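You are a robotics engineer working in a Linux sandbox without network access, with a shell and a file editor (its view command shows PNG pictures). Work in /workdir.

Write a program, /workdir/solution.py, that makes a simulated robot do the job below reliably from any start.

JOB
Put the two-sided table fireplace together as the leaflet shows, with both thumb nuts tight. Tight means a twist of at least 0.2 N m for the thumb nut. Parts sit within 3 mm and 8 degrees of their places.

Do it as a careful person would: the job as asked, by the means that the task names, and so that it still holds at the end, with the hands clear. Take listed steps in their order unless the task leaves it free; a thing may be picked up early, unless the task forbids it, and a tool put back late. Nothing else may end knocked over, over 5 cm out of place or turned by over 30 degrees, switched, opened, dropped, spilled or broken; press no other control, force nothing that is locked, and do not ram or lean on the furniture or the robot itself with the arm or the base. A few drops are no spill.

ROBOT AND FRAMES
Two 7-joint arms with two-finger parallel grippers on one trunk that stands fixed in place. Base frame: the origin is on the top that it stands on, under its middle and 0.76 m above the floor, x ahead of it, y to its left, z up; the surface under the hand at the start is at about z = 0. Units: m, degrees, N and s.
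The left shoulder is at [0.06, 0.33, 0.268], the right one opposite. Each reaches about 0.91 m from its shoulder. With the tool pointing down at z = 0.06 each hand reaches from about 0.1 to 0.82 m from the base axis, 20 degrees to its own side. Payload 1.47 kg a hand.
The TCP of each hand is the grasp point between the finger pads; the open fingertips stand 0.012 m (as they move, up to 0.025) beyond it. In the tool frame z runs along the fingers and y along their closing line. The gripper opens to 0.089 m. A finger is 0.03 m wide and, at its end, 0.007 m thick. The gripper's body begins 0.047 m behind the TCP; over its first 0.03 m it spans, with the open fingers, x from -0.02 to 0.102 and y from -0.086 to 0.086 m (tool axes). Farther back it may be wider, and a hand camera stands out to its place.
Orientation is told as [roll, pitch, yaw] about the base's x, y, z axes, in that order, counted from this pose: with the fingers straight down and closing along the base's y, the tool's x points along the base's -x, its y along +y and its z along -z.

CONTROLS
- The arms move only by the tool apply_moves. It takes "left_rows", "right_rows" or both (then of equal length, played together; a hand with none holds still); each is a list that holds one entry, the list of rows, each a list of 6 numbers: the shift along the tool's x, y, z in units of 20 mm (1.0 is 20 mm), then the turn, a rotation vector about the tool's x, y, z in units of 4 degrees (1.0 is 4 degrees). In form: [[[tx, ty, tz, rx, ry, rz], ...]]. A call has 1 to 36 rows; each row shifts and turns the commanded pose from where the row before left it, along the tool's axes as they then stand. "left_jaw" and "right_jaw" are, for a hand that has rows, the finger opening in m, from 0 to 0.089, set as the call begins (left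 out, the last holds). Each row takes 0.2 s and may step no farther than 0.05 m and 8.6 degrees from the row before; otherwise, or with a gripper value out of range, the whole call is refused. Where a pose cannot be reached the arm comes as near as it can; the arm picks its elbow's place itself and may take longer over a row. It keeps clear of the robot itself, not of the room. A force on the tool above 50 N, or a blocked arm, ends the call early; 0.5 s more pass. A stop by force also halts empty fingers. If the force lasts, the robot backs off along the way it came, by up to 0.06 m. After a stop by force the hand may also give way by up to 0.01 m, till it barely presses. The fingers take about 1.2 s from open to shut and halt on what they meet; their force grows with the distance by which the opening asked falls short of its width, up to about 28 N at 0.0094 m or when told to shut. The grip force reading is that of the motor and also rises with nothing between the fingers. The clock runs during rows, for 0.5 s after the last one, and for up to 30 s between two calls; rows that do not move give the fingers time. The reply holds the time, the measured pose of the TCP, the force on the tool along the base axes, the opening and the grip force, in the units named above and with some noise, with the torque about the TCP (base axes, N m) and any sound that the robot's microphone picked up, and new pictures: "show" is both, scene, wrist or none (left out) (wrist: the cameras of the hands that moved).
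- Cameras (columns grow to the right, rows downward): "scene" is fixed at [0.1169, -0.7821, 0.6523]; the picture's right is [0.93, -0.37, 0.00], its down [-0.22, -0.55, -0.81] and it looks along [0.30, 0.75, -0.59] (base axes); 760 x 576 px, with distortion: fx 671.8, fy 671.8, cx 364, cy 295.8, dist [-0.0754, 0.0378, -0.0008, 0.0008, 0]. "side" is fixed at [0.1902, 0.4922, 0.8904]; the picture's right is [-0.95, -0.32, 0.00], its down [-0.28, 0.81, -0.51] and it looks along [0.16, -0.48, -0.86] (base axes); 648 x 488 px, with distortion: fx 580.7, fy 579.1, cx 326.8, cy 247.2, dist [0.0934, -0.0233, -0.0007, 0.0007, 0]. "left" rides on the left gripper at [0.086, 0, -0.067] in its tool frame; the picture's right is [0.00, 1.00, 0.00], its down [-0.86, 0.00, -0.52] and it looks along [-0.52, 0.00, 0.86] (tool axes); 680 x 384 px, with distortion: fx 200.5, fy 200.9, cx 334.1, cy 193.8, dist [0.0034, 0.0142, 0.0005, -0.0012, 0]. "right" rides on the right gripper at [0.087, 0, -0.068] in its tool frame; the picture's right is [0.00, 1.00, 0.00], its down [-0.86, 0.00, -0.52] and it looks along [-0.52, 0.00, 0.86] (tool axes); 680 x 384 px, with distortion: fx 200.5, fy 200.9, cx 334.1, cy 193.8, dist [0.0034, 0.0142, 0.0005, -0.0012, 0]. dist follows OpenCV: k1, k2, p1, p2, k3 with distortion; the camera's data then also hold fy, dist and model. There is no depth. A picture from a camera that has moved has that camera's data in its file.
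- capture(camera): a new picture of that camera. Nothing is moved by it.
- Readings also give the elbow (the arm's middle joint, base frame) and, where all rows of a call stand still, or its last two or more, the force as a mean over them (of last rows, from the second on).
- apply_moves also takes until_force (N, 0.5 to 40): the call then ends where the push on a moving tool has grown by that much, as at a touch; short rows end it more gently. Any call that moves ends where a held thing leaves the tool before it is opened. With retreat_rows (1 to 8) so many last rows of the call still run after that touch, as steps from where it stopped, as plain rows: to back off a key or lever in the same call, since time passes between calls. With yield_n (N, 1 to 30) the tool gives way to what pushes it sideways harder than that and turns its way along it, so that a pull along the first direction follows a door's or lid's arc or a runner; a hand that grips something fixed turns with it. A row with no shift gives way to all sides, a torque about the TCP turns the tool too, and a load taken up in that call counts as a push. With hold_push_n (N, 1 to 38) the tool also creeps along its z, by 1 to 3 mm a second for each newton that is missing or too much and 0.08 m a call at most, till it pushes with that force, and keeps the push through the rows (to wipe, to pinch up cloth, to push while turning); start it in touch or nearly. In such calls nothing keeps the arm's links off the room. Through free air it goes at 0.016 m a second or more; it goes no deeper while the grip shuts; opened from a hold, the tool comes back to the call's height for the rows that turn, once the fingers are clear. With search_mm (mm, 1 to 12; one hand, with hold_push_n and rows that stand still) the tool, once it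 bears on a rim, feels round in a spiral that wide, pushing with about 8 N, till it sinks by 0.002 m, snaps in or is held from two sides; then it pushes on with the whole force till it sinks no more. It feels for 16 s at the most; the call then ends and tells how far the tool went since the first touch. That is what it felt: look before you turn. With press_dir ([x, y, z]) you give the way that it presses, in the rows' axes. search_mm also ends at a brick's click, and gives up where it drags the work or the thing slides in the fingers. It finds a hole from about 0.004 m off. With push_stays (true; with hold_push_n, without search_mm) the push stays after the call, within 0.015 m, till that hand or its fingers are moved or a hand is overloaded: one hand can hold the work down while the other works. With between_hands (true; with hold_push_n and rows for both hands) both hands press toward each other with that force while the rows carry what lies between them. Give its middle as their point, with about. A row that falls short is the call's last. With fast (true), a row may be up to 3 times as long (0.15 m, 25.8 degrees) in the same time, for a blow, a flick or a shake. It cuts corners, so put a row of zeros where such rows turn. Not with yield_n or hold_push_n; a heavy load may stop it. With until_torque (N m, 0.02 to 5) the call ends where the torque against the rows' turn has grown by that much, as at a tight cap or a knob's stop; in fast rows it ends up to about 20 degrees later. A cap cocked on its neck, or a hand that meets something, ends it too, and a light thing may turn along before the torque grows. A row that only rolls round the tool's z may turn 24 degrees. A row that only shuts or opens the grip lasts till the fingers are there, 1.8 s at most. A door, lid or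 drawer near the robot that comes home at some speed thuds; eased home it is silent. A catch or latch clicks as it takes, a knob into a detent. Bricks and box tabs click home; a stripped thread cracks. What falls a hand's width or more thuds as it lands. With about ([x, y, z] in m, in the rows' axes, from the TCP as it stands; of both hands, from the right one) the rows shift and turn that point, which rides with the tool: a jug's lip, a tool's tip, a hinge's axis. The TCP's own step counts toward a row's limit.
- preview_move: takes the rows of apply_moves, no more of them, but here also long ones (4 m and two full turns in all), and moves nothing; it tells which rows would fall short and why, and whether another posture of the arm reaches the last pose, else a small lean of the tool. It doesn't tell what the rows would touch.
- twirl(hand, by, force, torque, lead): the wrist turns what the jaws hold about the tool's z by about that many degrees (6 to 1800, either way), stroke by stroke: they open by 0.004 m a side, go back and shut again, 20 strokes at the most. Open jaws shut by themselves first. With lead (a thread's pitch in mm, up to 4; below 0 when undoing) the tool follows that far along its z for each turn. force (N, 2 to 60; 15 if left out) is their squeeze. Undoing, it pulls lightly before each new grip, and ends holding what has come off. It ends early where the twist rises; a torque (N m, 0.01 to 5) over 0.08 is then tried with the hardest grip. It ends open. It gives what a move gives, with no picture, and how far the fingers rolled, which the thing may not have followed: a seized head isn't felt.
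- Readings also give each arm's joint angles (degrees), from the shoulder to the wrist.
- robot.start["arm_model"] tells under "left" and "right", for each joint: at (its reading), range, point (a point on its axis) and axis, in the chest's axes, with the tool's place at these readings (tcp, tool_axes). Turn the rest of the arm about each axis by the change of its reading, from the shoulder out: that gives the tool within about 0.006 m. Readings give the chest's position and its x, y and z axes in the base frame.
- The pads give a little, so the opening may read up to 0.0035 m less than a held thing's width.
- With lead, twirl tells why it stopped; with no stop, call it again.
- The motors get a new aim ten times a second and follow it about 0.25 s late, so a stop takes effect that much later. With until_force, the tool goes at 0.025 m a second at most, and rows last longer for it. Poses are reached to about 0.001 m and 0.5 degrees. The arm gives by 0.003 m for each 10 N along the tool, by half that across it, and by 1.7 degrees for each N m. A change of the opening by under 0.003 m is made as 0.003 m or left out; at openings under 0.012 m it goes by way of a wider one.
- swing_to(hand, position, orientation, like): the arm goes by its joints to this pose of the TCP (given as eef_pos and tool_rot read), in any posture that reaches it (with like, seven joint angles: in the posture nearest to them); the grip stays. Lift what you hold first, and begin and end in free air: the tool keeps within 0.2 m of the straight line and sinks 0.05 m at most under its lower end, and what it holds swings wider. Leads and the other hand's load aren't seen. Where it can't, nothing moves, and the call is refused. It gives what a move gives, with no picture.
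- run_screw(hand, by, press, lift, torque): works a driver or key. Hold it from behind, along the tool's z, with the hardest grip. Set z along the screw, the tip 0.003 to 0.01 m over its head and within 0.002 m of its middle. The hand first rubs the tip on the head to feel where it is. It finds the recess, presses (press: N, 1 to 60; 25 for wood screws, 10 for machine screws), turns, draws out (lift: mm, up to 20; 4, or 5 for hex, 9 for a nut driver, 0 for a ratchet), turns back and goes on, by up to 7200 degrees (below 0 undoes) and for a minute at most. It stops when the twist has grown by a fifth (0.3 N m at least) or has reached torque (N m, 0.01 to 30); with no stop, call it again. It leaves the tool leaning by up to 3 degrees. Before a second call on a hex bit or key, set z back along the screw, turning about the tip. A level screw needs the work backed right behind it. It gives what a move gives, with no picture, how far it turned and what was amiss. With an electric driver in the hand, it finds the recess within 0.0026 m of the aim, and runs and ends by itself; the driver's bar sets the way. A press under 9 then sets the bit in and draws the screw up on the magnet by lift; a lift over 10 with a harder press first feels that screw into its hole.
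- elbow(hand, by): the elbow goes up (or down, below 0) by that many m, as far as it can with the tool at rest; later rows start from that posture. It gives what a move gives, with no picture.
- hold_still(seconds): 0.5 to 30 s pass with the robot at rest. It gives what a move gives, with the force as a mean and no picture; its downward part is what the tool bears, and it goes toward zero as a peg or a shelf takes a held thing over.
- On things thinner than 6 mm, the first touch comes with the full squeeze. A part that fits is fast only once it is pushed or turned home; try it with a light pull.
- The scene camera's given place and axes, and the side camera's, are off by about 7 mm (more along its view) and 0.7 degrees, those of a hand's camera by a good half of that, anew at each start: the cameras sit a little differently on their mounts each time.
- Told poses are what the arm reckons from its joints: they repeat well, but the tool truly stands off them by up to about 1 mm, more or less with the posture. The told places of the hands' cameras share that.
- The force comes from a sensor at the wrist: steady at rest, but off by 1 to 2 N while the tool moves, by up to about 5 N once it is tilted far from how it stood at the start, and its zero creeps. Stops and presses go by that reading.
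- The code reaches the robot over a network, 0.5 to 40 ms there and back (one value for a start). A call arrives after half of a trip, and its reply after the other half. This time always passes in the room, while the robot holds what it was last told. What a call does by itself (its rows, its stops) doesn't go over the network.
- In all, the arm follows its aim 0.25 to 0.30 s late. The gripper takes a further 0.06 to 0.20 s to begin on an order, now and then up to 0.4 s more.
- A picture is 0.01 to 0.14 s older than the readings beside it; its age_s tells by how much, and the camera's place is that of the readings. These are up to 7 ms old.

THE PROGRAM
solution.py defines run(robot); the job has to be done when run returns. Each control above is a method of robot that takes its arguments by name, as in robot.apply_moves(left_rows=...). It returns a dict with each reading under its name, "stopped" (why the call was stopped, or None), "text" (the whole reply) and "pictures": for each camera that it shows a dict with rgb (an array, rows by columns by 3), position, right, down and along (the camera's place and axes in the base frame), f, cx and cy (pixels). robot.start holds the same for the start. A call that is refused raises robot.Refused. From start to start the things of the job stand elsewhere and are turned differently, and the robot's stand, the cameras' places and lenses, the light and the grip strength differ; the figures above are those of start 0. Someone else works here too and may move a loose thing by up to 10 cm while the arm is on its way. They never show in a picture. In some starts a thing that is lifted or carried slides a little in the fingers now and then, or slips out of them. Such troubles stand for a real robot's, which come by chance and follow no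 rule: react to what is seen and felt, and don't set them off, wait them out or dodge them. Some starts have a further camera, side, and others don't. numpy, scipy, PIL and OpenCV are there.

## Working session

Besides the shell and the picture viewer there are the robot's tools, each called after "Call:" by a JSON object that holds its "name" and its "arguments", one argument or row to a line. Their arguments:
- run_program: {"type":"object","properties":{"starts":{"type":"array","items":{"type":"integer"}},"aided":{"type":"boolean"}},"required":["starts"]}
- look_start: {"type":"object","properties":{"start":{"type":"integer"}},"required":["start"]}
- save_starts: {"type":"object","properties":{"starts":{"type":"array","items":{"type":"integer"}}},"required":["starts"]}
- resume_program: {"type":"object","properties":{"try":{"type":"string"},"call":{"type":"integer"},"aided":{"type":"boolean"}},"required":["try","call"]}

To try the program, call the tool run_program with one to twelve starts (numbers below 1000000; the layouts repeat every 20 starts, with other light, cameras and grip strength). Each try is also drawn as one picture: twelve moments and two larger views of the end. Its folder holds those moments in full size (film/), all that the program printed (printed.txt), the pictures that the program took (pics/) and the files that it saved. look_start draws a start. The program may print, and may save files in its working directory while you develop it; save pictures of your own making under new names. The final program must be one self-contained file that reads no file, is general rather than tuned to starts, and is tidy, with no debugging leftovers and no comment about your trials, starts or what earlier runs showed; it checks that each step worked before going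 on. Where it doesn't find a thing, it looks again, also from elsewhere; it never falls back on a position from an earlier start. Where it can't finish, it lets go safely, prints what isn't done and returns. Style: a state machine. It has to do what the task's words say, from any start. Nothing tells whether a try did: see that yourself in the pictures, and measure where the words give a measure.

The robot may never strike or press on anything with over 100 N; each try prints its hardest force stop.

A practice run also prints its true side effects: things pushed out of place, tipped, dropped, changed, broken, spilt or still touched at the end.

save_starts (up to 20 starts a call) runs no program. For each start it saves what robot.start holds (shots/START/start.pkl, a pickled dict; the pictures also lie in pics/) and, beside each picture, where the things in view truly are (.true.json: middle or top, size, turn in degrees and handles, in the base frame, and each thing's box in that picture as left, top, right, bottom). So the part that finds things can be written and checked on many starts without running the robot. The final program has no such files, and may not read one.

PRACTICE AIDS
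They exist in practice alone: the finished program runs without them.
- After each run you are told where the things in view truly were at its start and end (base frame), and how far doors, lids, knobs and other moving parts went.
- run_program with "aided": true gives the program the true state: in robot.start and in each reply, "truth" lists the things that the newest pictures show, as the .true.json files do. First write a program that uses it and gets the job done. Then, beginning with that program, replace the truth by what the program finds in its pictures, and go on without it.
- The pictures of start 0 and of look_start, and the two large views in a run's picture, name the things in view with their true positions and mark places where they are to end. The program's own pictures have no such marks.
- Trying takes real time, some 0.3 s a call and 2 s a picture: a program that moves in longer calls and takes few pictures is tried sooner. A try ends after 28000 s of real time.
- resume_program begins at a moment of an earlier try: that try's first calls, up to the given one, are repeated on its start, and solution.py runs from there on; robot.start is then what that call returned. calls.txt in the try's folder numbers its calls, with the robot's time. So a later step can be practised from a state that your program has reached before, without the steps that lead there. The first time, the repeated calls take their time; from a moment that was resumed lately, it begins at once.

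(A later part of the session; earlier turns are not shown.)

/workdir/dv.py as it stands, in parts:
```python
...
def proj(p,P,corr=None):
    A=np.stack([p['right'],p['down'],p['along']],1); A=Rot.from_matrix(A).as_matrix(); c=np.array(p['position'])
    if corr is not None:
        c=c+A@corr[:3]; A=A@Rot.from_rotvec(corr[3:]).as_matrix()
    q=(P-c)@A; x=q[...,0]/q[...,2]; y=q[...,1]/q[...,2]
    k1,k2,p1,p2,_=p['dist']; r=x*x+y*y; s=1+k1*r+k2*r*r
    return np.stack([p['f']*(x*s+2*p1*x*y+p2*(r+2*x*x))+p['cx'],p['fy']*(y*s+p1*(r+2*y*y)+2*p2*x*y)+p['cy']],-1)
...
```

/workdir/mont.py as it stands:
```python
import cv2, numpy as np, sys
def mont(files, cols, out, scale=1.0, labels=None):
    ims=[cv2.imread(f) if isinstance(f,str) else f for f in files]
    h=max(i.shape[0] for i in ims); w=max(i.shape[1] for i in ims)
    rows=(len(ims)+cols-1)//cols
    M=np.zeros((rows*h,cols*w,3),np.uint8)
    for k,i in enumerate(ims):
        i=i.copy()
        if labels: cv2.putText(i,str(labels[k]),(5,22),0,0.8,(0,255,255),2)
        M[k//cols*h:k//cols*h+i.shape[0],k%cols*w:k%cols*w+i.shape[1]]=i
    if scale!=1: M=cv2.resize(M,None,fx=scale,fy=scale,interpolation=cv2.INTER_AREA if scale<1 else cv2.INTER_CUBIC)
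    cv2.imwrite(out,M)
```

View /workdir/v/a.png

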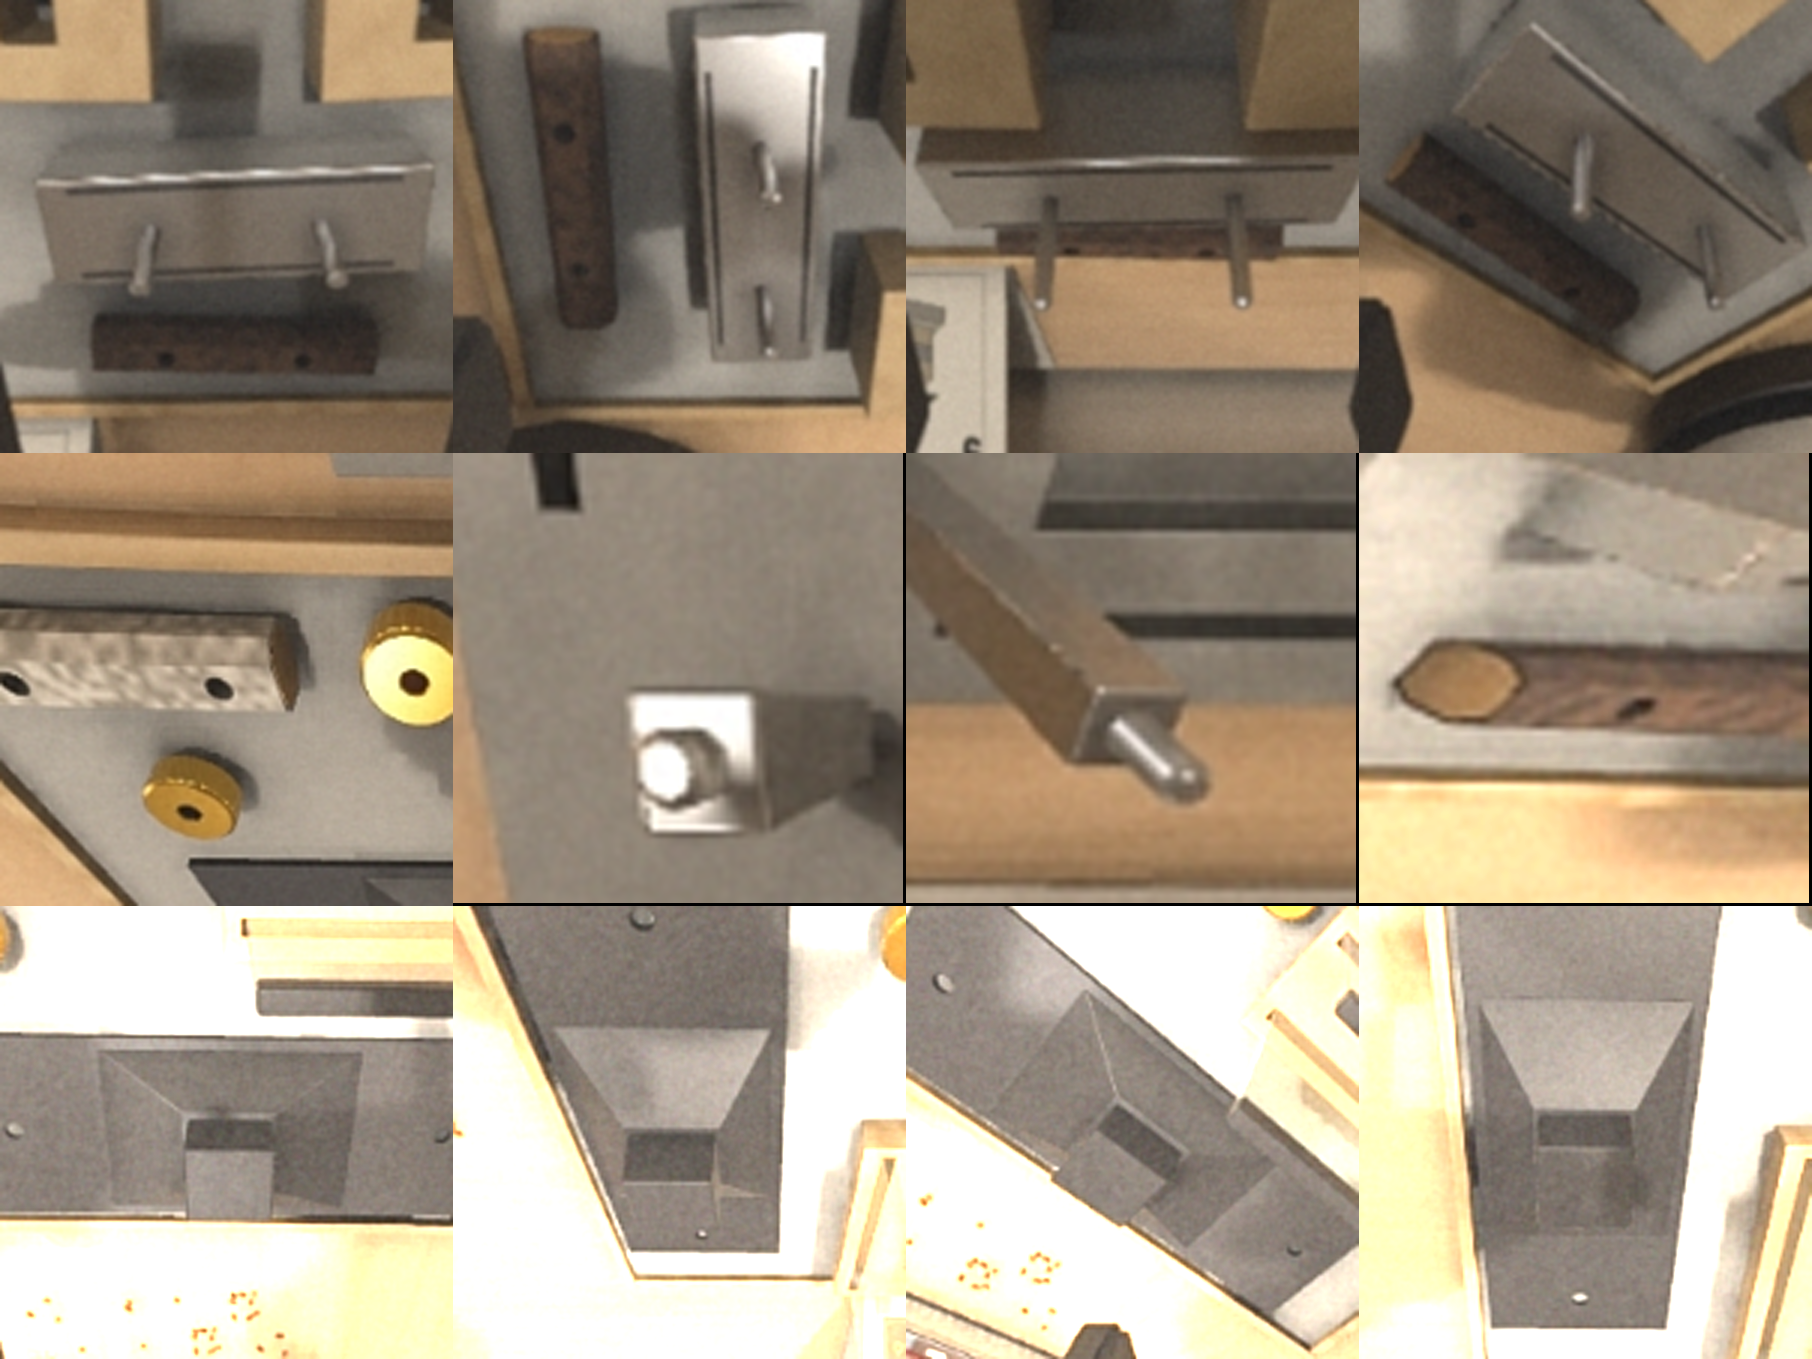

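View /workdir/v/b.png

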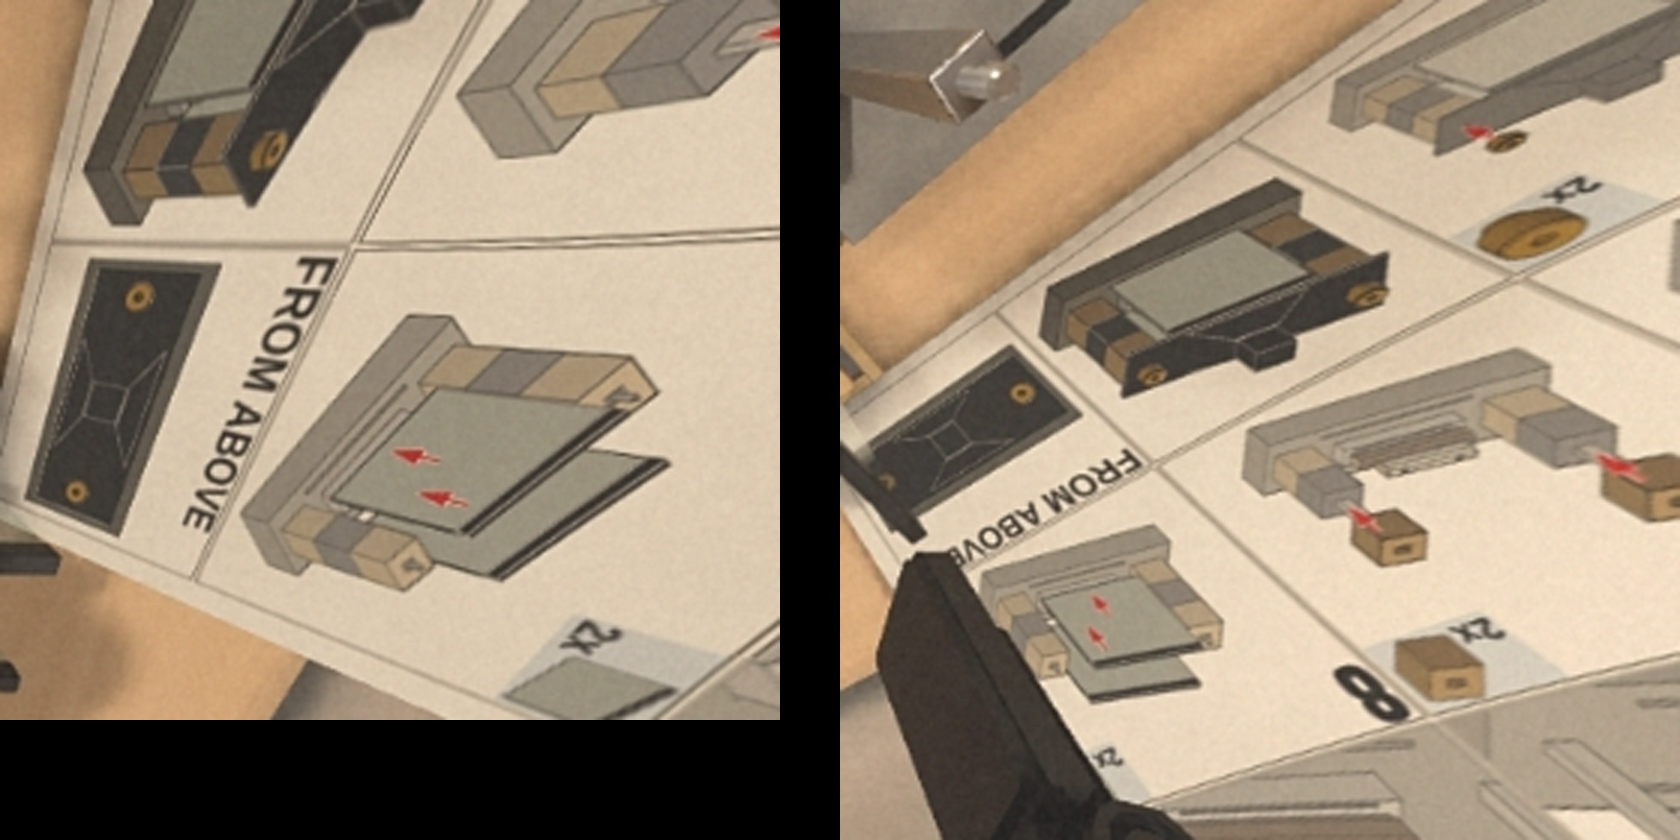

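```bash
cd /workdir; cat > shapefit.py <<'E'
import sys
from dv import *
from scipy.optimize import least_squares
from scipy.ndimage import map_coordinates
def seg(a,b,n=None):
    a=np.array(a,float);b=np.array(b,float); n=n or max(2,int(np.linalg.norm(b-a)/0.004))
    t=np.linspace(.12,.88,n)[:,None]; return a+(b-a)*t,np.tile((b-a)/np.linalg.norm(b-a),(n,1))
def rect(hx,hy,z,c=(0,0),n=(8,8)):
    P=[(c[0]+a*hx,c[1]+b*hy,z) for a,b in((1,1),(-1,1),(-1,-1),(1,-1))]
    return [seg(P[i],P[(i+1)%4],n[i%2]) for i in range(4)]
def circ(c,r,n=12):
    a=np.arange(n)*2*np.pi/n; return [(np.array(c)+r*np.stack([np.cos(a),np.sin(a),0*a],1),np.stack([-np.sin(a),np.cos(a),0*a],1))]
def cyl(c,r,z0,z1,eye,n=5):
    d=np.array(c)-eye[:2]; d=d/np.linalg.norm(d); s=np.array([-d[1],d[0]])*r
    return [seg((*(c+k*s),z0),(*(c+k*s),z1),n) for k in(1,-1)]
def post(c,h,z0,z1,eye,n=10):
    P=np.array([(c[0]+a*h,c[1]+b*h) for a,b in((1,1),(-1,1),(-1,-1),(1,-1))]); d=np.array(c)-eye[:2]
    cr=d[0]*(P[:,1]-eye[1])-d[1]*(P[:,0]-eye[0])
    return [seg((*P[k],z0),(*P[k],z1),n) for k in(cr.argmin(),cr.argmax())]
def shape(name,v,eye):
    g=lambda k:v[k]
    if name=='plinth':
        z=g('ptop'); E=rect(g('pL'),g('pW'),z,n=(25,12))+rect(g('kL'),g('kW'),z,n=(16,6))
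        for s in(1,-1):
            E+=rect(g('sL'),g('sW'),z,(0,s*g('sY')),(20,1))
            c=np.array([s*g('postX'),0]); E+=post(c,g('postH'),.05,.13,eye)+rect(g('postH'),g('postH'),g('postZ'),c,(3,3))+cyl(c,g('studR'),.142,.151,eye,3)
        return E
    if name[:5]=='block': return rect(g('bL'),g('bW'),g('bZ'))+rect(g('bhL'),g('bhW'),g('bZ'),n=(4,4))
    if name=='burner':
        E=rect(g('uL'),g('uW'),g('uZ'),n=(16,6))
        for s in(1,-1): E+=cyl(np.array([s*g('pinX'),0]),g('pinR'),.038,.062,eye)
        return E
    if name in('brown','white'):
        E=[]
        for s in(1,-1): E+=circ((s*g(name+'X'),0,.0225),g(name+'R'))
        return E
    if name[:3]=='nut': return circ((0,0,g('nZ')),g('nR'),24)+circ((0,0,g('nZ')),g('nr'))
    if name=='hood':
        return rect(g('hL'),g('hW'),g('hZ'),n=(25,12))+circ((g('hX'),0,g('hZ')),g('hR'))+circ((-g('hX'),0,g('hZ')),g('hR'))+rect(g('cL'),g('cW'),g('cZ'))
V=dict(ptop=.03,pL=.13,pW=.06,kL=.056,kW=.018,sL=.071,sW=.003,sY=.038,postX=.1,postH=.006,postZ=.138,studR=.003,bL=.02,bW=.028,bZ=.041,bhL=.0068,bhW=.0068,
 uL=.055,uW=.017,uZ=.03,pinX=.025,pinR=.002,brownX=.025,brownR=.003,whiteX=.025,whiteR=.003,nZ=.016,nR=.013,nr=.0035,hL=.122,hW=.047,hZ=.008,hX=.1,hR=.004,cL=.016,cW=.016,cZ=.053)
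O=dict(plinth=(.42,-.035,-90),block1=(.4,.185,-1),block2=(.4,.281,2),block3=(.33,.185,3),block4=(.26,.185,0),block5=(.26,.281,-2),block6=(.33,.281,1),burner=(.458,.233,-88),brown=(.516,.233,-92),white=(.294,-.213,-1),nut1=(.29,-.259,0),nut2=(.365,-.213,0),hood=(.387,-.349,-1))
for o,p in O.items(): V.update({o+'_x':p[0],o+'_y':p[1],o+'_a':np.radians(p[2])})
for h in 'lr':
    for i in range(6): V[h+str(i)]=0.
L=pickle.load(open('runs/002_start0/log.pkl','rb'))
G=lambda i: L[i]['pictures']['left' if i<20 else 'right']
use={2:'block4 block5 block3 block6',3:'block1 block2 burner brown',4:'block1 block2 burner',5:'block1 block2 block6 burner brown',6:'block1 block3 block4 block6 burner brown',9:'plinth',10:'plinth',11:'plinth block1 block3 nut1 nut2 white',12:'plinth nut2',13:'plinth block1',14:'plinth block1 block2 block3 burner brown',
 21:'plinth hood nut1 white',23:'plinth nut2',24:'plinth white nut1 nut2 hood',25:'plinth white nut1 nut2',26:'white nut1 nut2',27:'white nut1 nut2 hood',28:'hood nut1 white plinth',29:'hood nut1 white'}
def pts(i,v):
    p=G(i);h='l' if i<20 else 'r';corr=np.array([v[h+str(k)] for k in range(6)]);P=[];T=[]
    for o in use[i].split():
        R=Rot.from_euler('z',v[o+'_a']).as_matrix();c=np.array([v[o+'_x'],v[o+'_y'],0])
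        for a,b in shape(o,v,R.T@(p['position']-c)): P.append(a@R.T+c);T.append(b@R.T)
    P=np.vstack(P);T=np.vstack(T);uv=proj(p,P,corr);t=proj(p,P+T*1e-4,corr)-uv;t/=np.linalg.norm(t,axis=1)[:,None]+1e-12
    return uv,t
def find(i,v,R):
    uv,t=pts(i,v);n=np.stack([-t[:,1],t[:,0]],1);s=np.arange(-R-1,R+1.01,.25)
    im=G(i)['rgb'].astype('f4');pr=0
    for k in(-1,0,1):
        q=(uv[:,None]+n[:,None]*s[None,:,None]+k*t[:,None]).astype('f4');pr=pr+cv2.remap(im,q[...,0],q[...,1],cv2.INTER_CUBIC)/3
    g=np.linalg.norm(pr[:,4:]-pr[:,:-4],axis=2);s=s[2:-2];pk=(g[:,1:-1]>g[:,:-2])&(g[:,1:-1]>=g[:,2:])
    sc=pk*np.sqrt(g[:,1:-1])*np.exp(-.5*(s[1:-1]/R*1.3)**2);k=sc.argmax(1)+1;r=np.arange(len(k))
    w=np.stack([g[r,np.clip(k+j,0,len(s)-1)] for j in range(-3,4)],1);w=np.maximum(w-.6*w[:,3:4],0)
    d=s[k]+.25*(w@np.arange(-3,4))/(w.sum(1)+1e-9)
    ok=(g[r,k]>7)&(sc.max(1)>0)&(uv[:,0]>3)&(uv[:,0]<676)&(uv[:,1]>3)&(uv[:,1]<320)
    return uv+n*d[:,None],n,ok
if __name__=='__main__':
  V0=dict(V)
  for R,free in[(9,0),(7,0),(5,0),(4,1),(3,1),(2.5,1),(2,1),(1.5,1),(1.5,1)]:
    keys=[k for k in V if (k[0] in 'lr' and k[1].isdigit()) or (free and k not in('ptop',))]
    M={i:find(i,V,R) for i in use}
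    def res(x):
        v=dict(V);v.update(zip(keys,x));r=[((pts(i,v)[0]-M[i][0])*M[i][1]).sum(1)[M[i][2]] for i in use]
        return np.concatenate(r+[np.array([(v[k]-V0[k])/(.02 if k.endswith('_a') or k[1:] in '345' else .005) for k in keys])*.3])
    x=np.array([V[k] for k in keys]);r0=res(x);J=np.stack([(res(x+1e-6*e)-r0)/1e-6 for e in np.eye(len(x))],1);d=np.zeros(len(x))
    for _ in range(15):
        w=1/(1+((r0+J@d)/(R/5))**2);d=-np.linalg.solve((J.T*w)@J,(J.T*w)@r0)
    V.update(zip(keys,x+d));print(R,np.median(abs(r0+J@d)).round(3),end='; ')
  print({k:round(float(v)*1000,2) for k,v in V.items()});pickle.dump(V,open('v/V.pkl','wb'))
  ims=[]
  for i in(3,6,13,9,23,24,27,29):
    im=cv2.resize(G(i)['rgb'][:,:,::-1],None,fx=2,fy=2,interpolation=cv2.INTER_CUBIC)
    for u in pts(i,V)[0]:
        if abs(u).max()<2000: cv2.circle(im,tuple(np.round((u+.5)*2-.5).astype(int)),1,(0,255,0),-1)
    ims.append(im[:600,200:1140])
  mont(ims[:6],2,'v/a.png')
E
time python3 shapefit.py
```

```text
9 1.968; 7 1.164; 5 0.956; 4 0.422; 3 0.356; 2.5 0.335; 2 0.32; 1.5 0.298; 1.5 0.291; {'ptop': 30.0, 'pL': 131.53, 'pW': 60.75, 'kL': 56.72, 'kW': 18.07, 'sL': 71.61, 'sW': 2.97, 'sY': 40.53, 'postX': 100.59, 'postH': 5.77, 'postZ': 139.87, 'studR': 3.13, 'bL': 19.75, 'bW': 27.78, 'bZ': 39.95, 'bhL': 6.68, 'bhW': 6.72, 'uL': 55.0, 'uW': 15.62, 'uZ': 33.34, 'pinX': 24.55, 'pinR': 1.64, 'brownX': 23.98, 'brownR': 2.85, 'whiteX': 24.01, 'whiteR': 2.91, 'nZ': 19.89, 'nR': 12.07, 'nr': 3.36, 'hL': 121.99, 'hW': 47.11, 'hZ': 6.72, 'hX': 99.6, 'hR': 3.19, 'cL': 17.69, 'cW': 17.79, 'cZ': 51.24, 'plinth_x': 421.19, 'plinth_y': -35.07, 'plinth_a': -1572.65, 'block1_x': 400.37, 'block1_y': 184.95, 'block1_a': -20.83, 'block2_x': 400.17, 'block2_y': 281.15, 'block2_a': 32.68, 'block3_x': 329.84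, 'block3_y': 184.9, 'block3_a': 52.24, 'block4_x': 260.28, 'block4_y': 184.92, 'block4_a': 0.15, 'block5_x': 260.4, 'block5_y': 281.11, 'block5_a': -45.37, 'block6_x': 330.35, 'block6_y': 281.05, 'block6_a': 18.02, 'burner_x': 457.8, 'burner_y': 233.07, 'burner_a': -1533.34, 'brown_x': 516.4, 'brown_y': 232.83, 'brown_a': -1600.4, 'white_x': 294.34, 'white_y': -214.07, 'white_a': -13.08, 'nut1_x': 289.49, 'nut1_y': -259.89, 'nut1_a': 0.0, 'nut2_x': 365.38, 'nut2_y': -214.03, 'nut2_a': 0.0, 'hood_x': 386.75, 'hood_y': -350.11, 'hood_a': -16.52, 'l0': -1.31, 'l1': 3.18, 'l2': -9.52, 'l3': 5.22, 'l4': -5.77, 'l5': 3.7, 'r0': -0.23, 'r1': -4.6, 'r2': -0.06, 'r3': 6.33, 'r4': -3.23, 'r5': -4.56}
real	0m13.357s
user	0m14.147s
sys	0m0.171s
```

View /workdir/v/a.png

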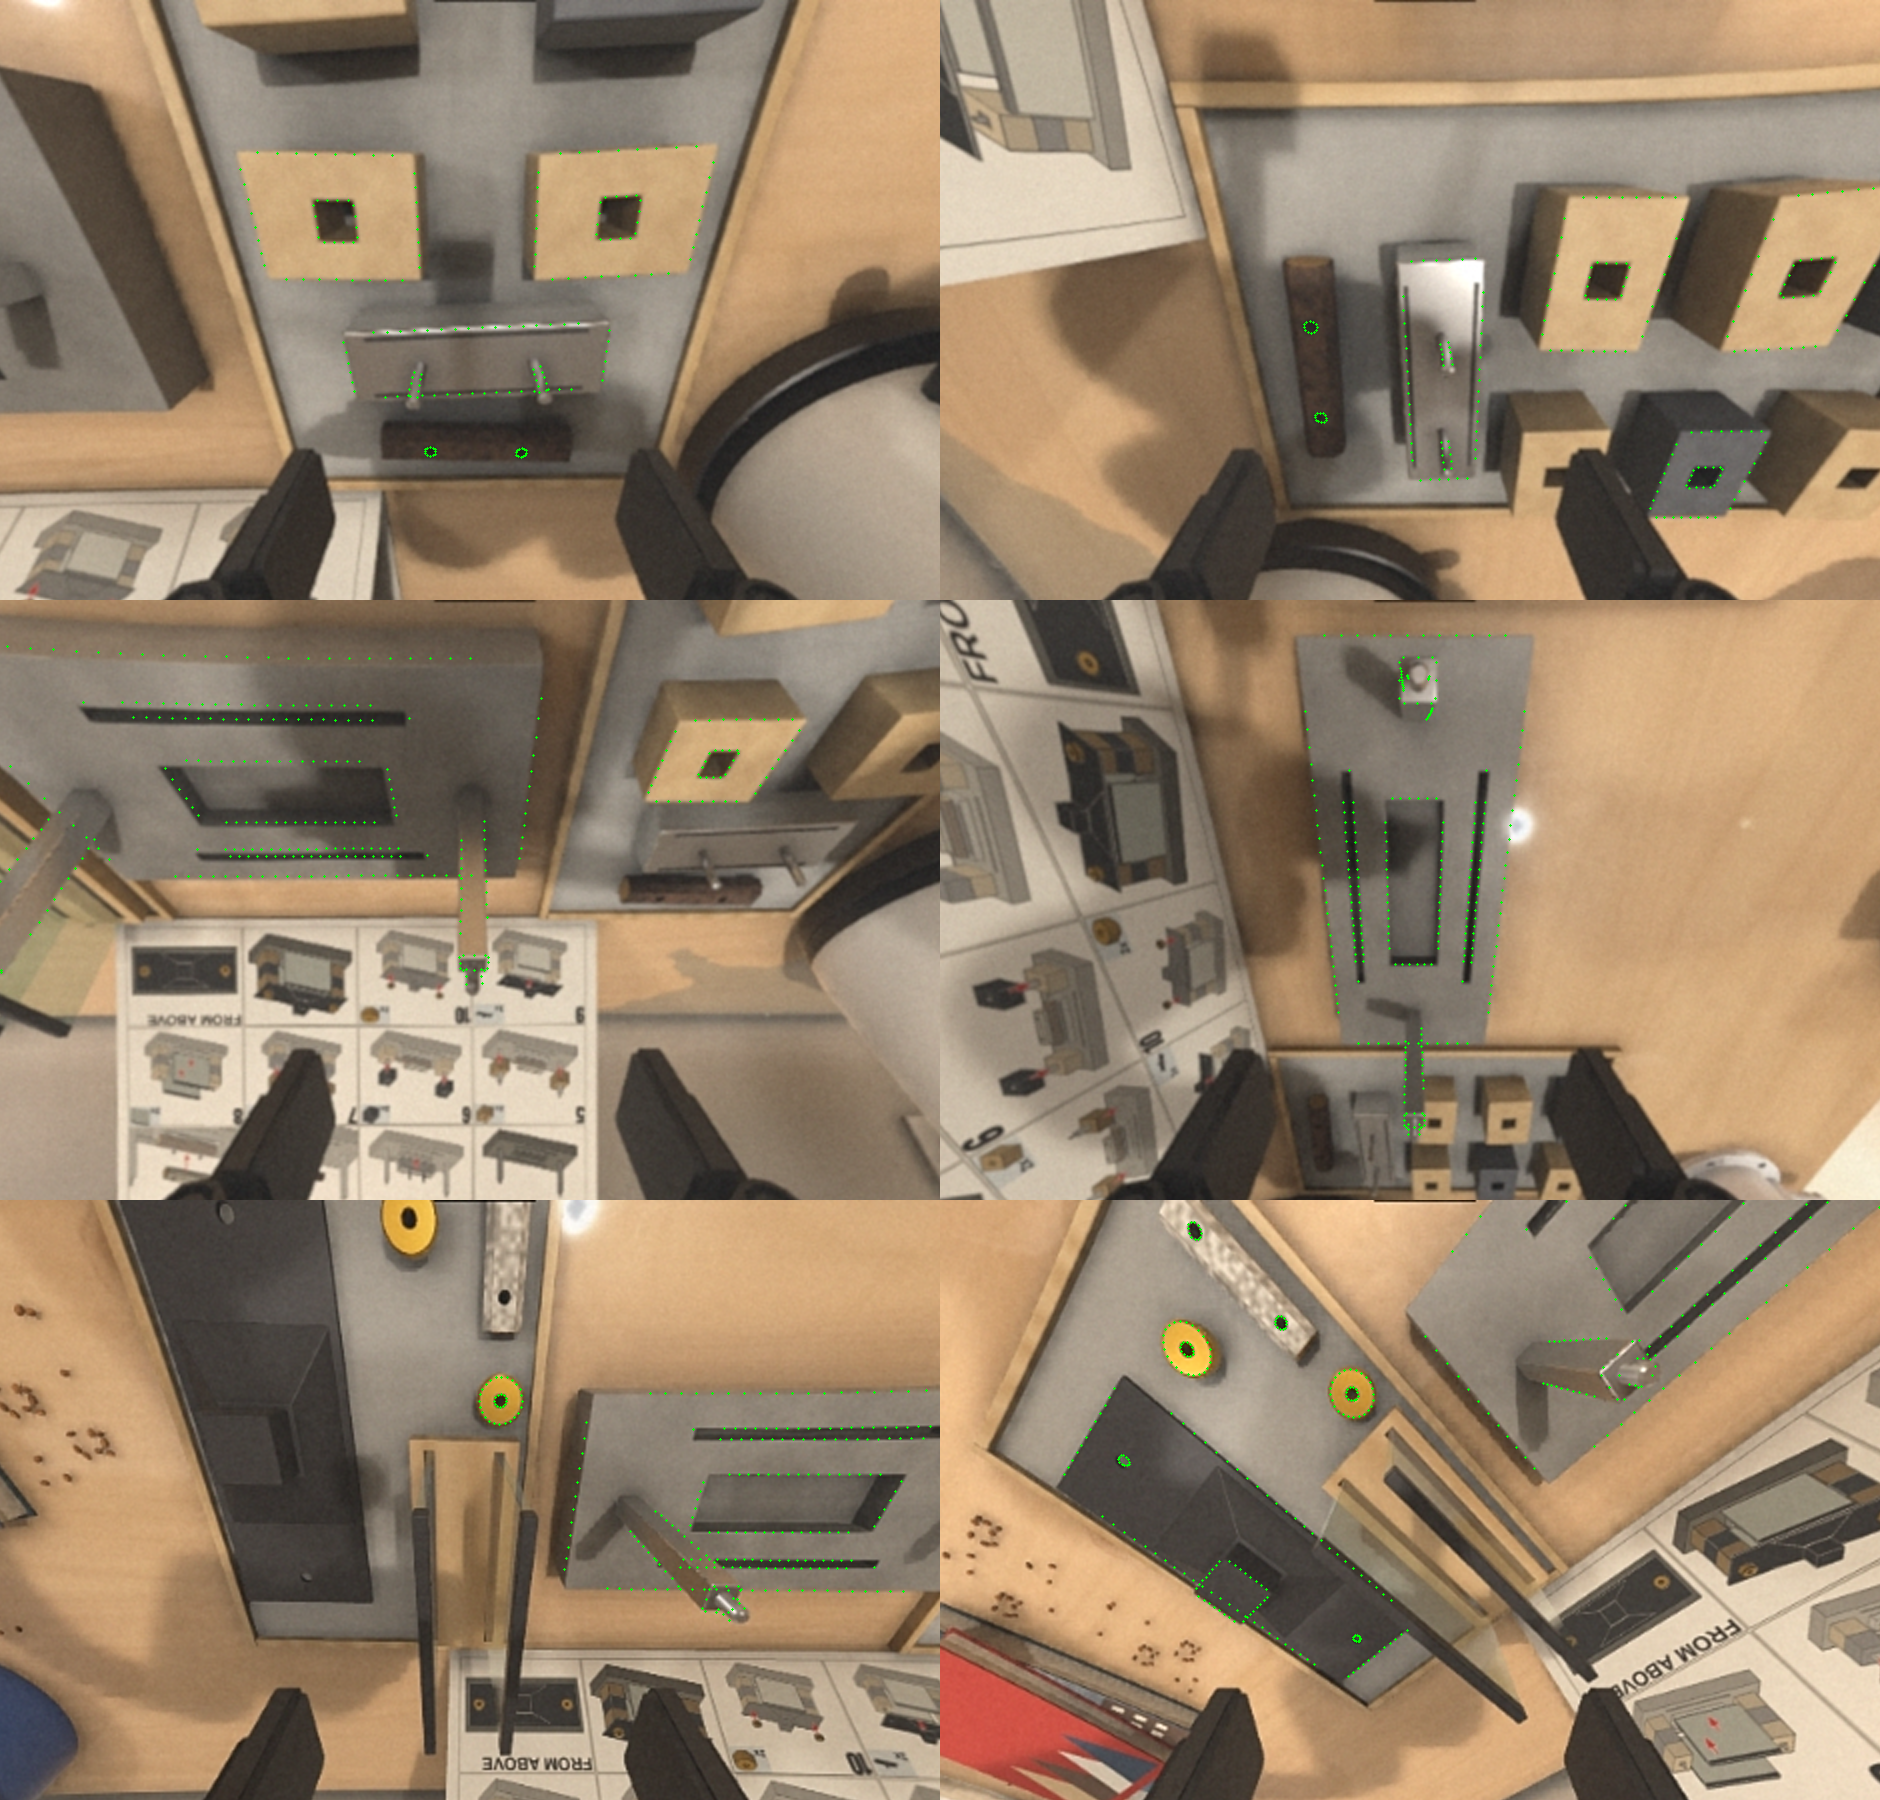

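```bash
cd /workdir; python3 - <<'E'
s=open('shapefit.py').read()
s=s.replace("ptop=.03,","ptop=.034,slL=.046,slY=.0135,slW=.001,rL=.07,rW=.003,rZ=.126,rZ0=.118,").replace("sY=.038","sY=.04").replace("postZ=.138","postZ=.141").replace("uZ=.03,","uZ=.034,").replace("nZ=.016","nZ=.021").replace("cL=.016,cW=.016","cL=.018,cW=.018").replace("pinX=.025","pinX=.024").replace("X=.025","X=.024")
s=s.replace("not in('ptop',)","not in('bZ','nZ','cZ','uW')")
s=s.replace("        for s in(1,-1): E+=cyl(np.array([s*g('pinX')","        for s in(1,-1): E+=[seg((-.04,s*g('slY')+k*g('slW'),g('uZ')),(.04,s*g('slY')+k*g('slW'),g('uZ')),12) for k in(1,-1)]+[seg((k*g('slL'),s*g('slY')-.0003,g('uZ')),(k*g('slL'),s*g('slY')+.0003,g('uZ')),1) for k in(1,-1)]\n        for s in(1,-1): E+=cyl(np.array([s*g('pinX')")
s=s.replace("    if name=='hood':","    if name[:4]=='pane': return rect(g('rL'),g('rW'),g('rZ'),n=(20,2))\n    if name=='hood':")
s=s.replace("hood=(.387,-.349,-1))","hood=(.387,-.349,-1),pane1=(.464,-.2095,-1),pane2=(.464,-.2515,-1))")
s=s.replace("23:'plinth nut2'","23:'plinth nut2 pane1 pane2'").replace("24:'plinth","24:'pane1 pane2 plinth").replace("25:'plinth","25:'pane1 pane2 plinth").replace("27:'white","27:'pane1 pane2 white")
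s=s.replace("  V0=dict(V)","  V.update({'l0':-.0013,'l1':.003,'l2':-.009,'r1':-.0046})\n  V0=dict(V)").replace("[(9,0),(7,0),(5,0),(4,1)","[(5,0),(4,0),(4,1),(3,1),(3,1)")
s=s.replace("(3,6,13,9,23,24,27,29)","(6,13,23,25,27,29)")
open('shapefit.py','w').write(s)
E
python3 shapefit.py
```

```text
5 0.492; 4 0.438; 4 0.236; 3 0.221; 3 0.222; 3 0.222; 2.5 0.216; 2 0.208; 1.5 0.199; 1.5 0.199; {'ptop': 35.5, 'slL': 46.43, 'slY': 13.61, 'slW': 1.11, 'rL': 69.84, 'rW': 3.18, 'rZ': 125.98, 'rZ0': 118.0, 'pL': 130.24, 'pW': 60.19, 'kL': 55.94, 'kW': 17.8, 'sL': 70.95, 'sW': 2.98, 'sY': 40.13, 'postX': 100.39, 'postH': 5.71, 'postZ': 142.19, 'studR': 2.92, 'bL': 19.85, 'bW': 27.81, 'bZ': 41.0, 'bhL': 6.67, 'bhW': 6.71, 'uL': 54.79, 'uW': 17.0, 'uZ': 35.05, 'pinX': 24.52, 'pinR': 2.0, 'brownX': 24.22, 'brownR': 2.91, 'whiteX': 24.1, 'whiteR': 2.89, 'nZ': 21.0, 'nR': 12.03, 'nr': 3.35, 'hL': 122.68, 'hW': 47.46, 'hZ': 7.18, 'hX': 99.96, 'hR': 2.96, 'cL': 18.09, 'cW': 17.91, 'cZ': 53.0, 'plinth_x': 420.7, 'plinth_y': -35.37, 'plinth_a': -1572.39, 'block1_x': 400.19, 'block1_y': 185.05, 'block1_a': -21.64, 'block2_x': 400.19, 'block2_y': 281.32, 'block2_a': 30.38, 'block3_x': 330.06, 'block3_y': 184.95, 'block3_a': 52.76, 'block4_x': 259.94, 'block4_y': 185.01, 'block4_a': 0.61, 'block5_x': 259.99, 'block5_y': 281.27, 'block5_a': -41.8, 'block6_x': 329.88, 'block6_y': 281.18, 'block6_a': 15.84, 'burner_x': 458.59, 'burner_y': 233.28, 'burner_a': -1537.93, 'brown_x': 517.5, 'brown_y': 233.53, 'brown_a': -1613.9, 'white_x': 294.3, 'white_y': -213.43, 'white_a': -16.66, 'nut1_x': 289.52, 'nut1_y': -259.33, 'nut1_a': -0.0, 'nut2_x': 365.6, 'nut2_y': -213.7, 'nut2_a': 0.0, 'hood_x': 386.95, 'hood_y': -350.14, 'hood_a': -18.4, 'pane1_x': 464.75, 'pane1_y': -209.69, 'pane1_a': -18.86, 'pane2_x':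 463.73, 'pane2_y': -251.45, 'pane2_a': -15.3, 'l0': -1.05, 'l1': 3.18, 'l2': -10.76, 'l3': 0.73, 'l4': -6.41, 'l5': 3.46, 'r0': -1.29, 'r1': -4.66, 'r2': -1.97, 'r3': 2.77, 'r4': 0.41, 'r5': 0.88}
```

View /workdir/v/a.png

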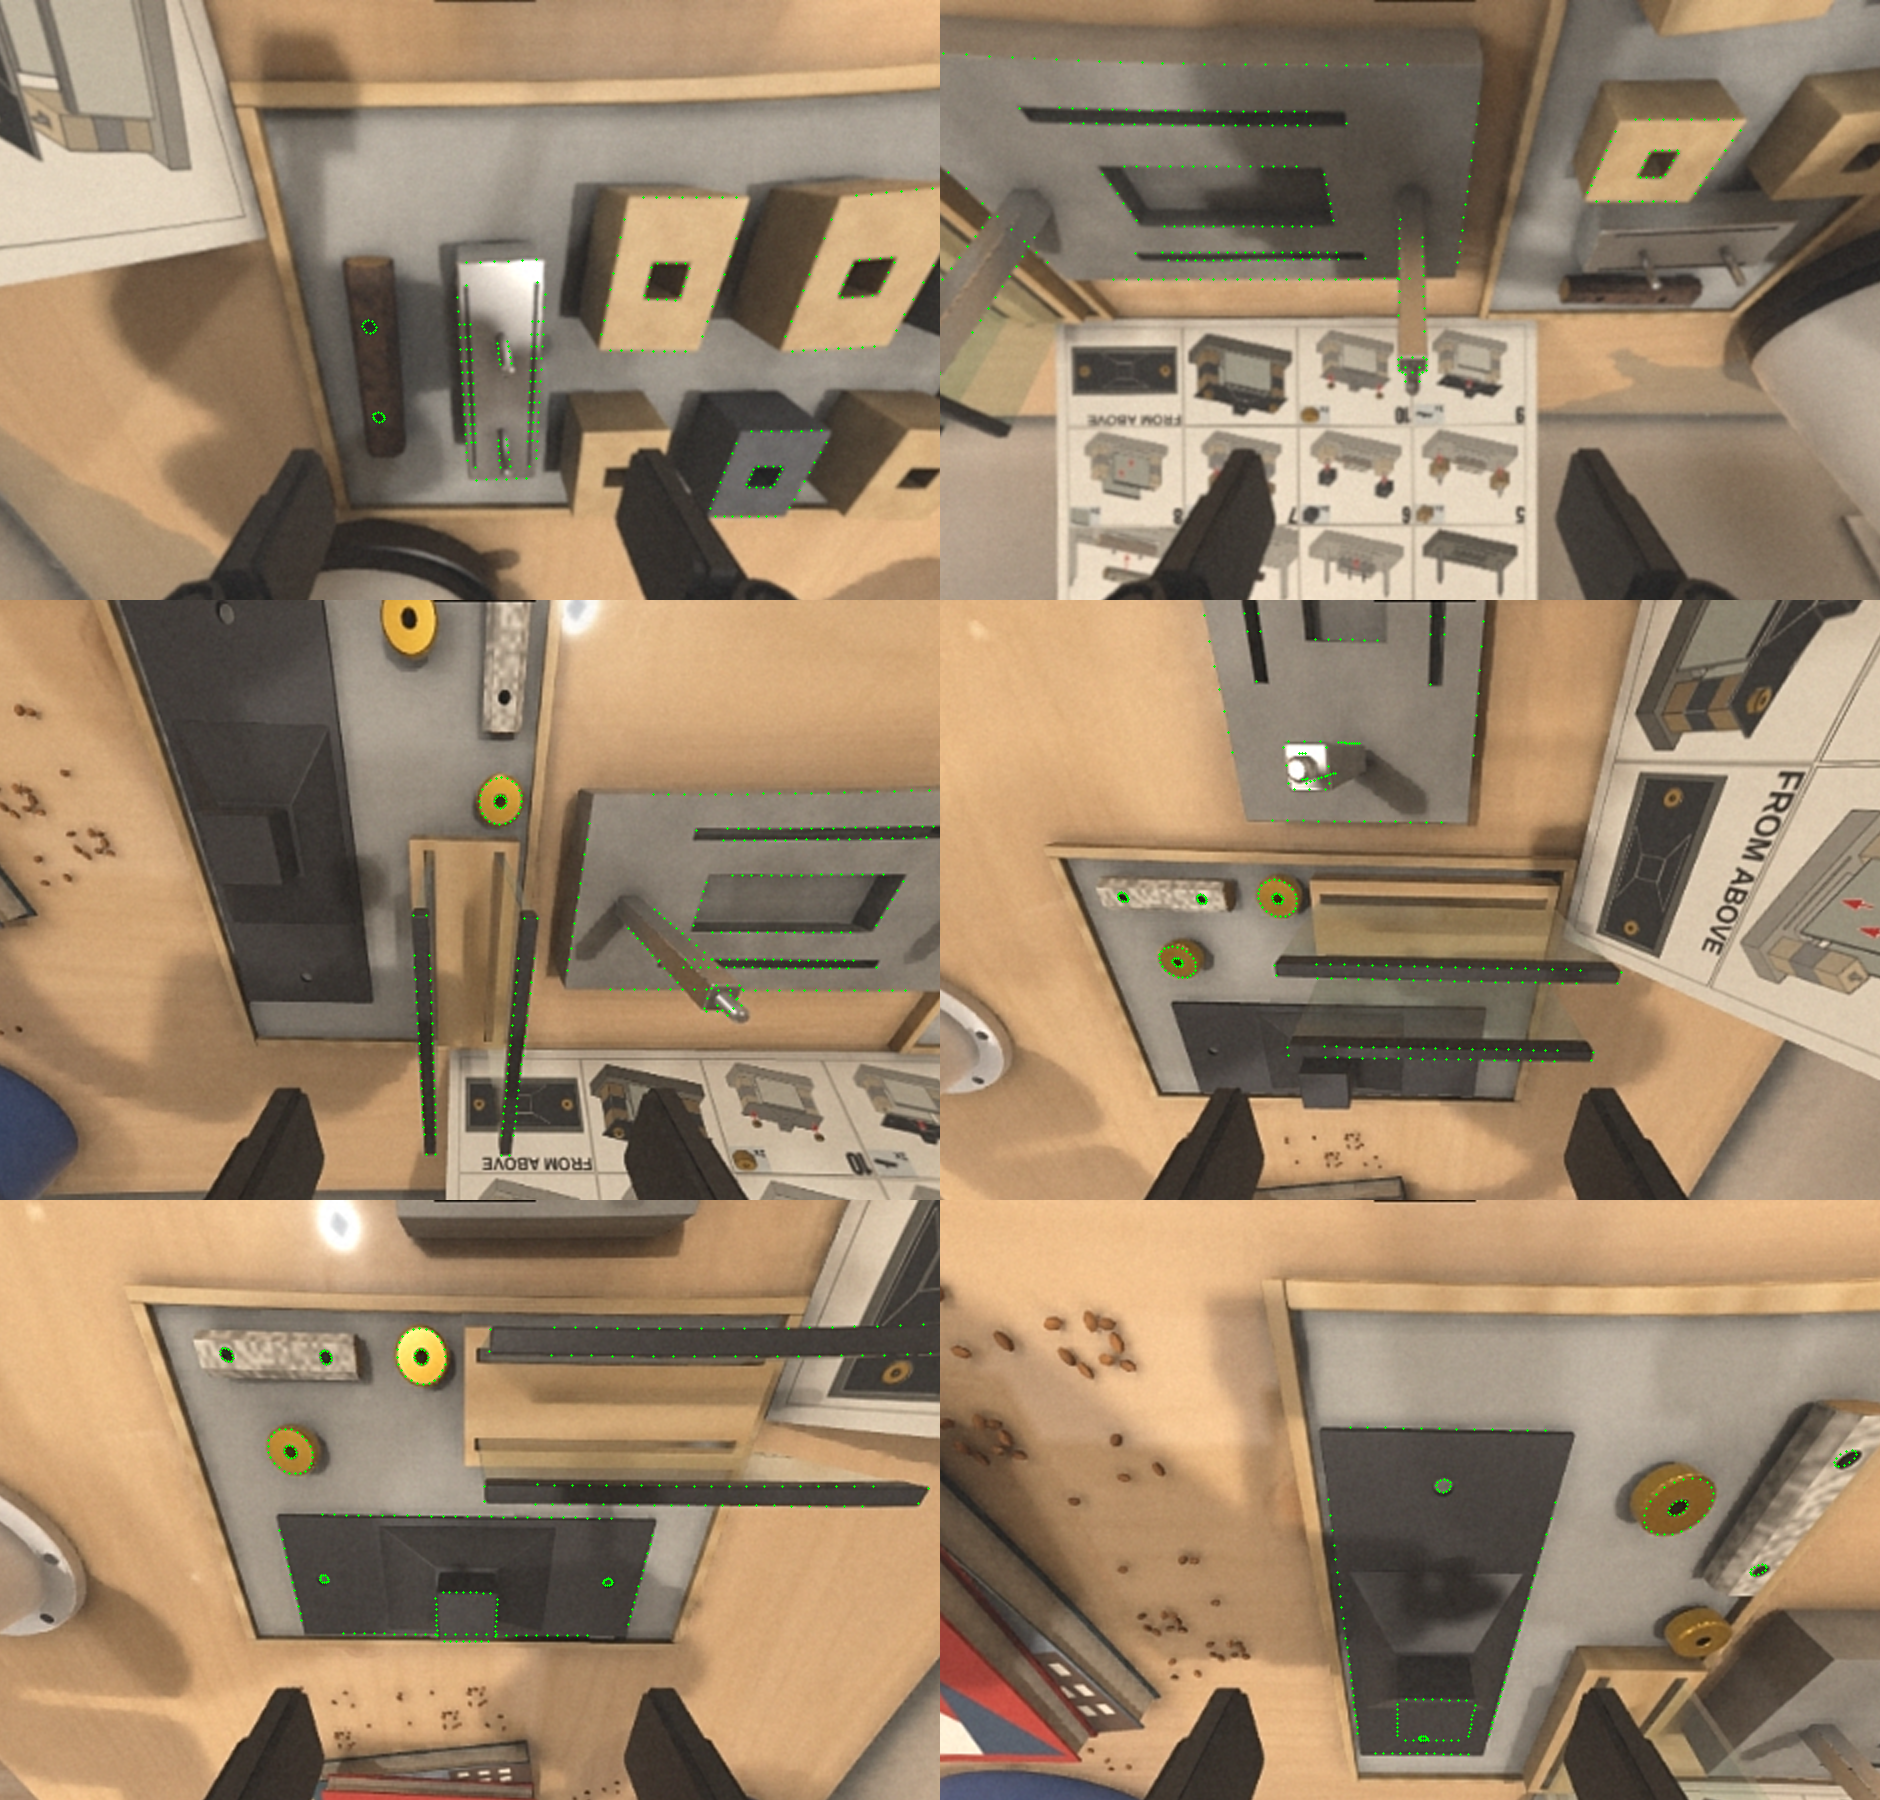

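```bash
cd /workdir
python3 - <<'E'
from dv import *
L=pickle.load(open('runs/002_start0/log.pkl','rb'));V=pickle.load(open('v/V.pkl','rb'))
def rect(i,x0,ang,u,v,res=.0002):
    h='l' if i<20 else 'r';p=L[i]['pictures']['left' if i<20 else 'right'];corr=np.array([V[h+str(k)] for k in range(6)])
    U,W=np.meshgrid(np.arange(u[0],u[1],-res),np.arange(v[1],v[0],-res))
    P=np.stack([x0+W*np.cos(ang),U,W*np.sin(ang)],-1);uv=proj(p,P,corr).astype('f4')
    return cv2.remap(p['rgb'][:,:,::-1].copy(),uv[...,0],uv[...,1],cv2.INTER_CUBIC)
a=np.radians(55)
mont([rect(25,.557,a,(-.04,-.25),(0,.2),.00023),rect(24,.557,a,(-.02,-.23),(0,.2),.00023)],2,'v/a.png')
E
```

```text
(no output)
```

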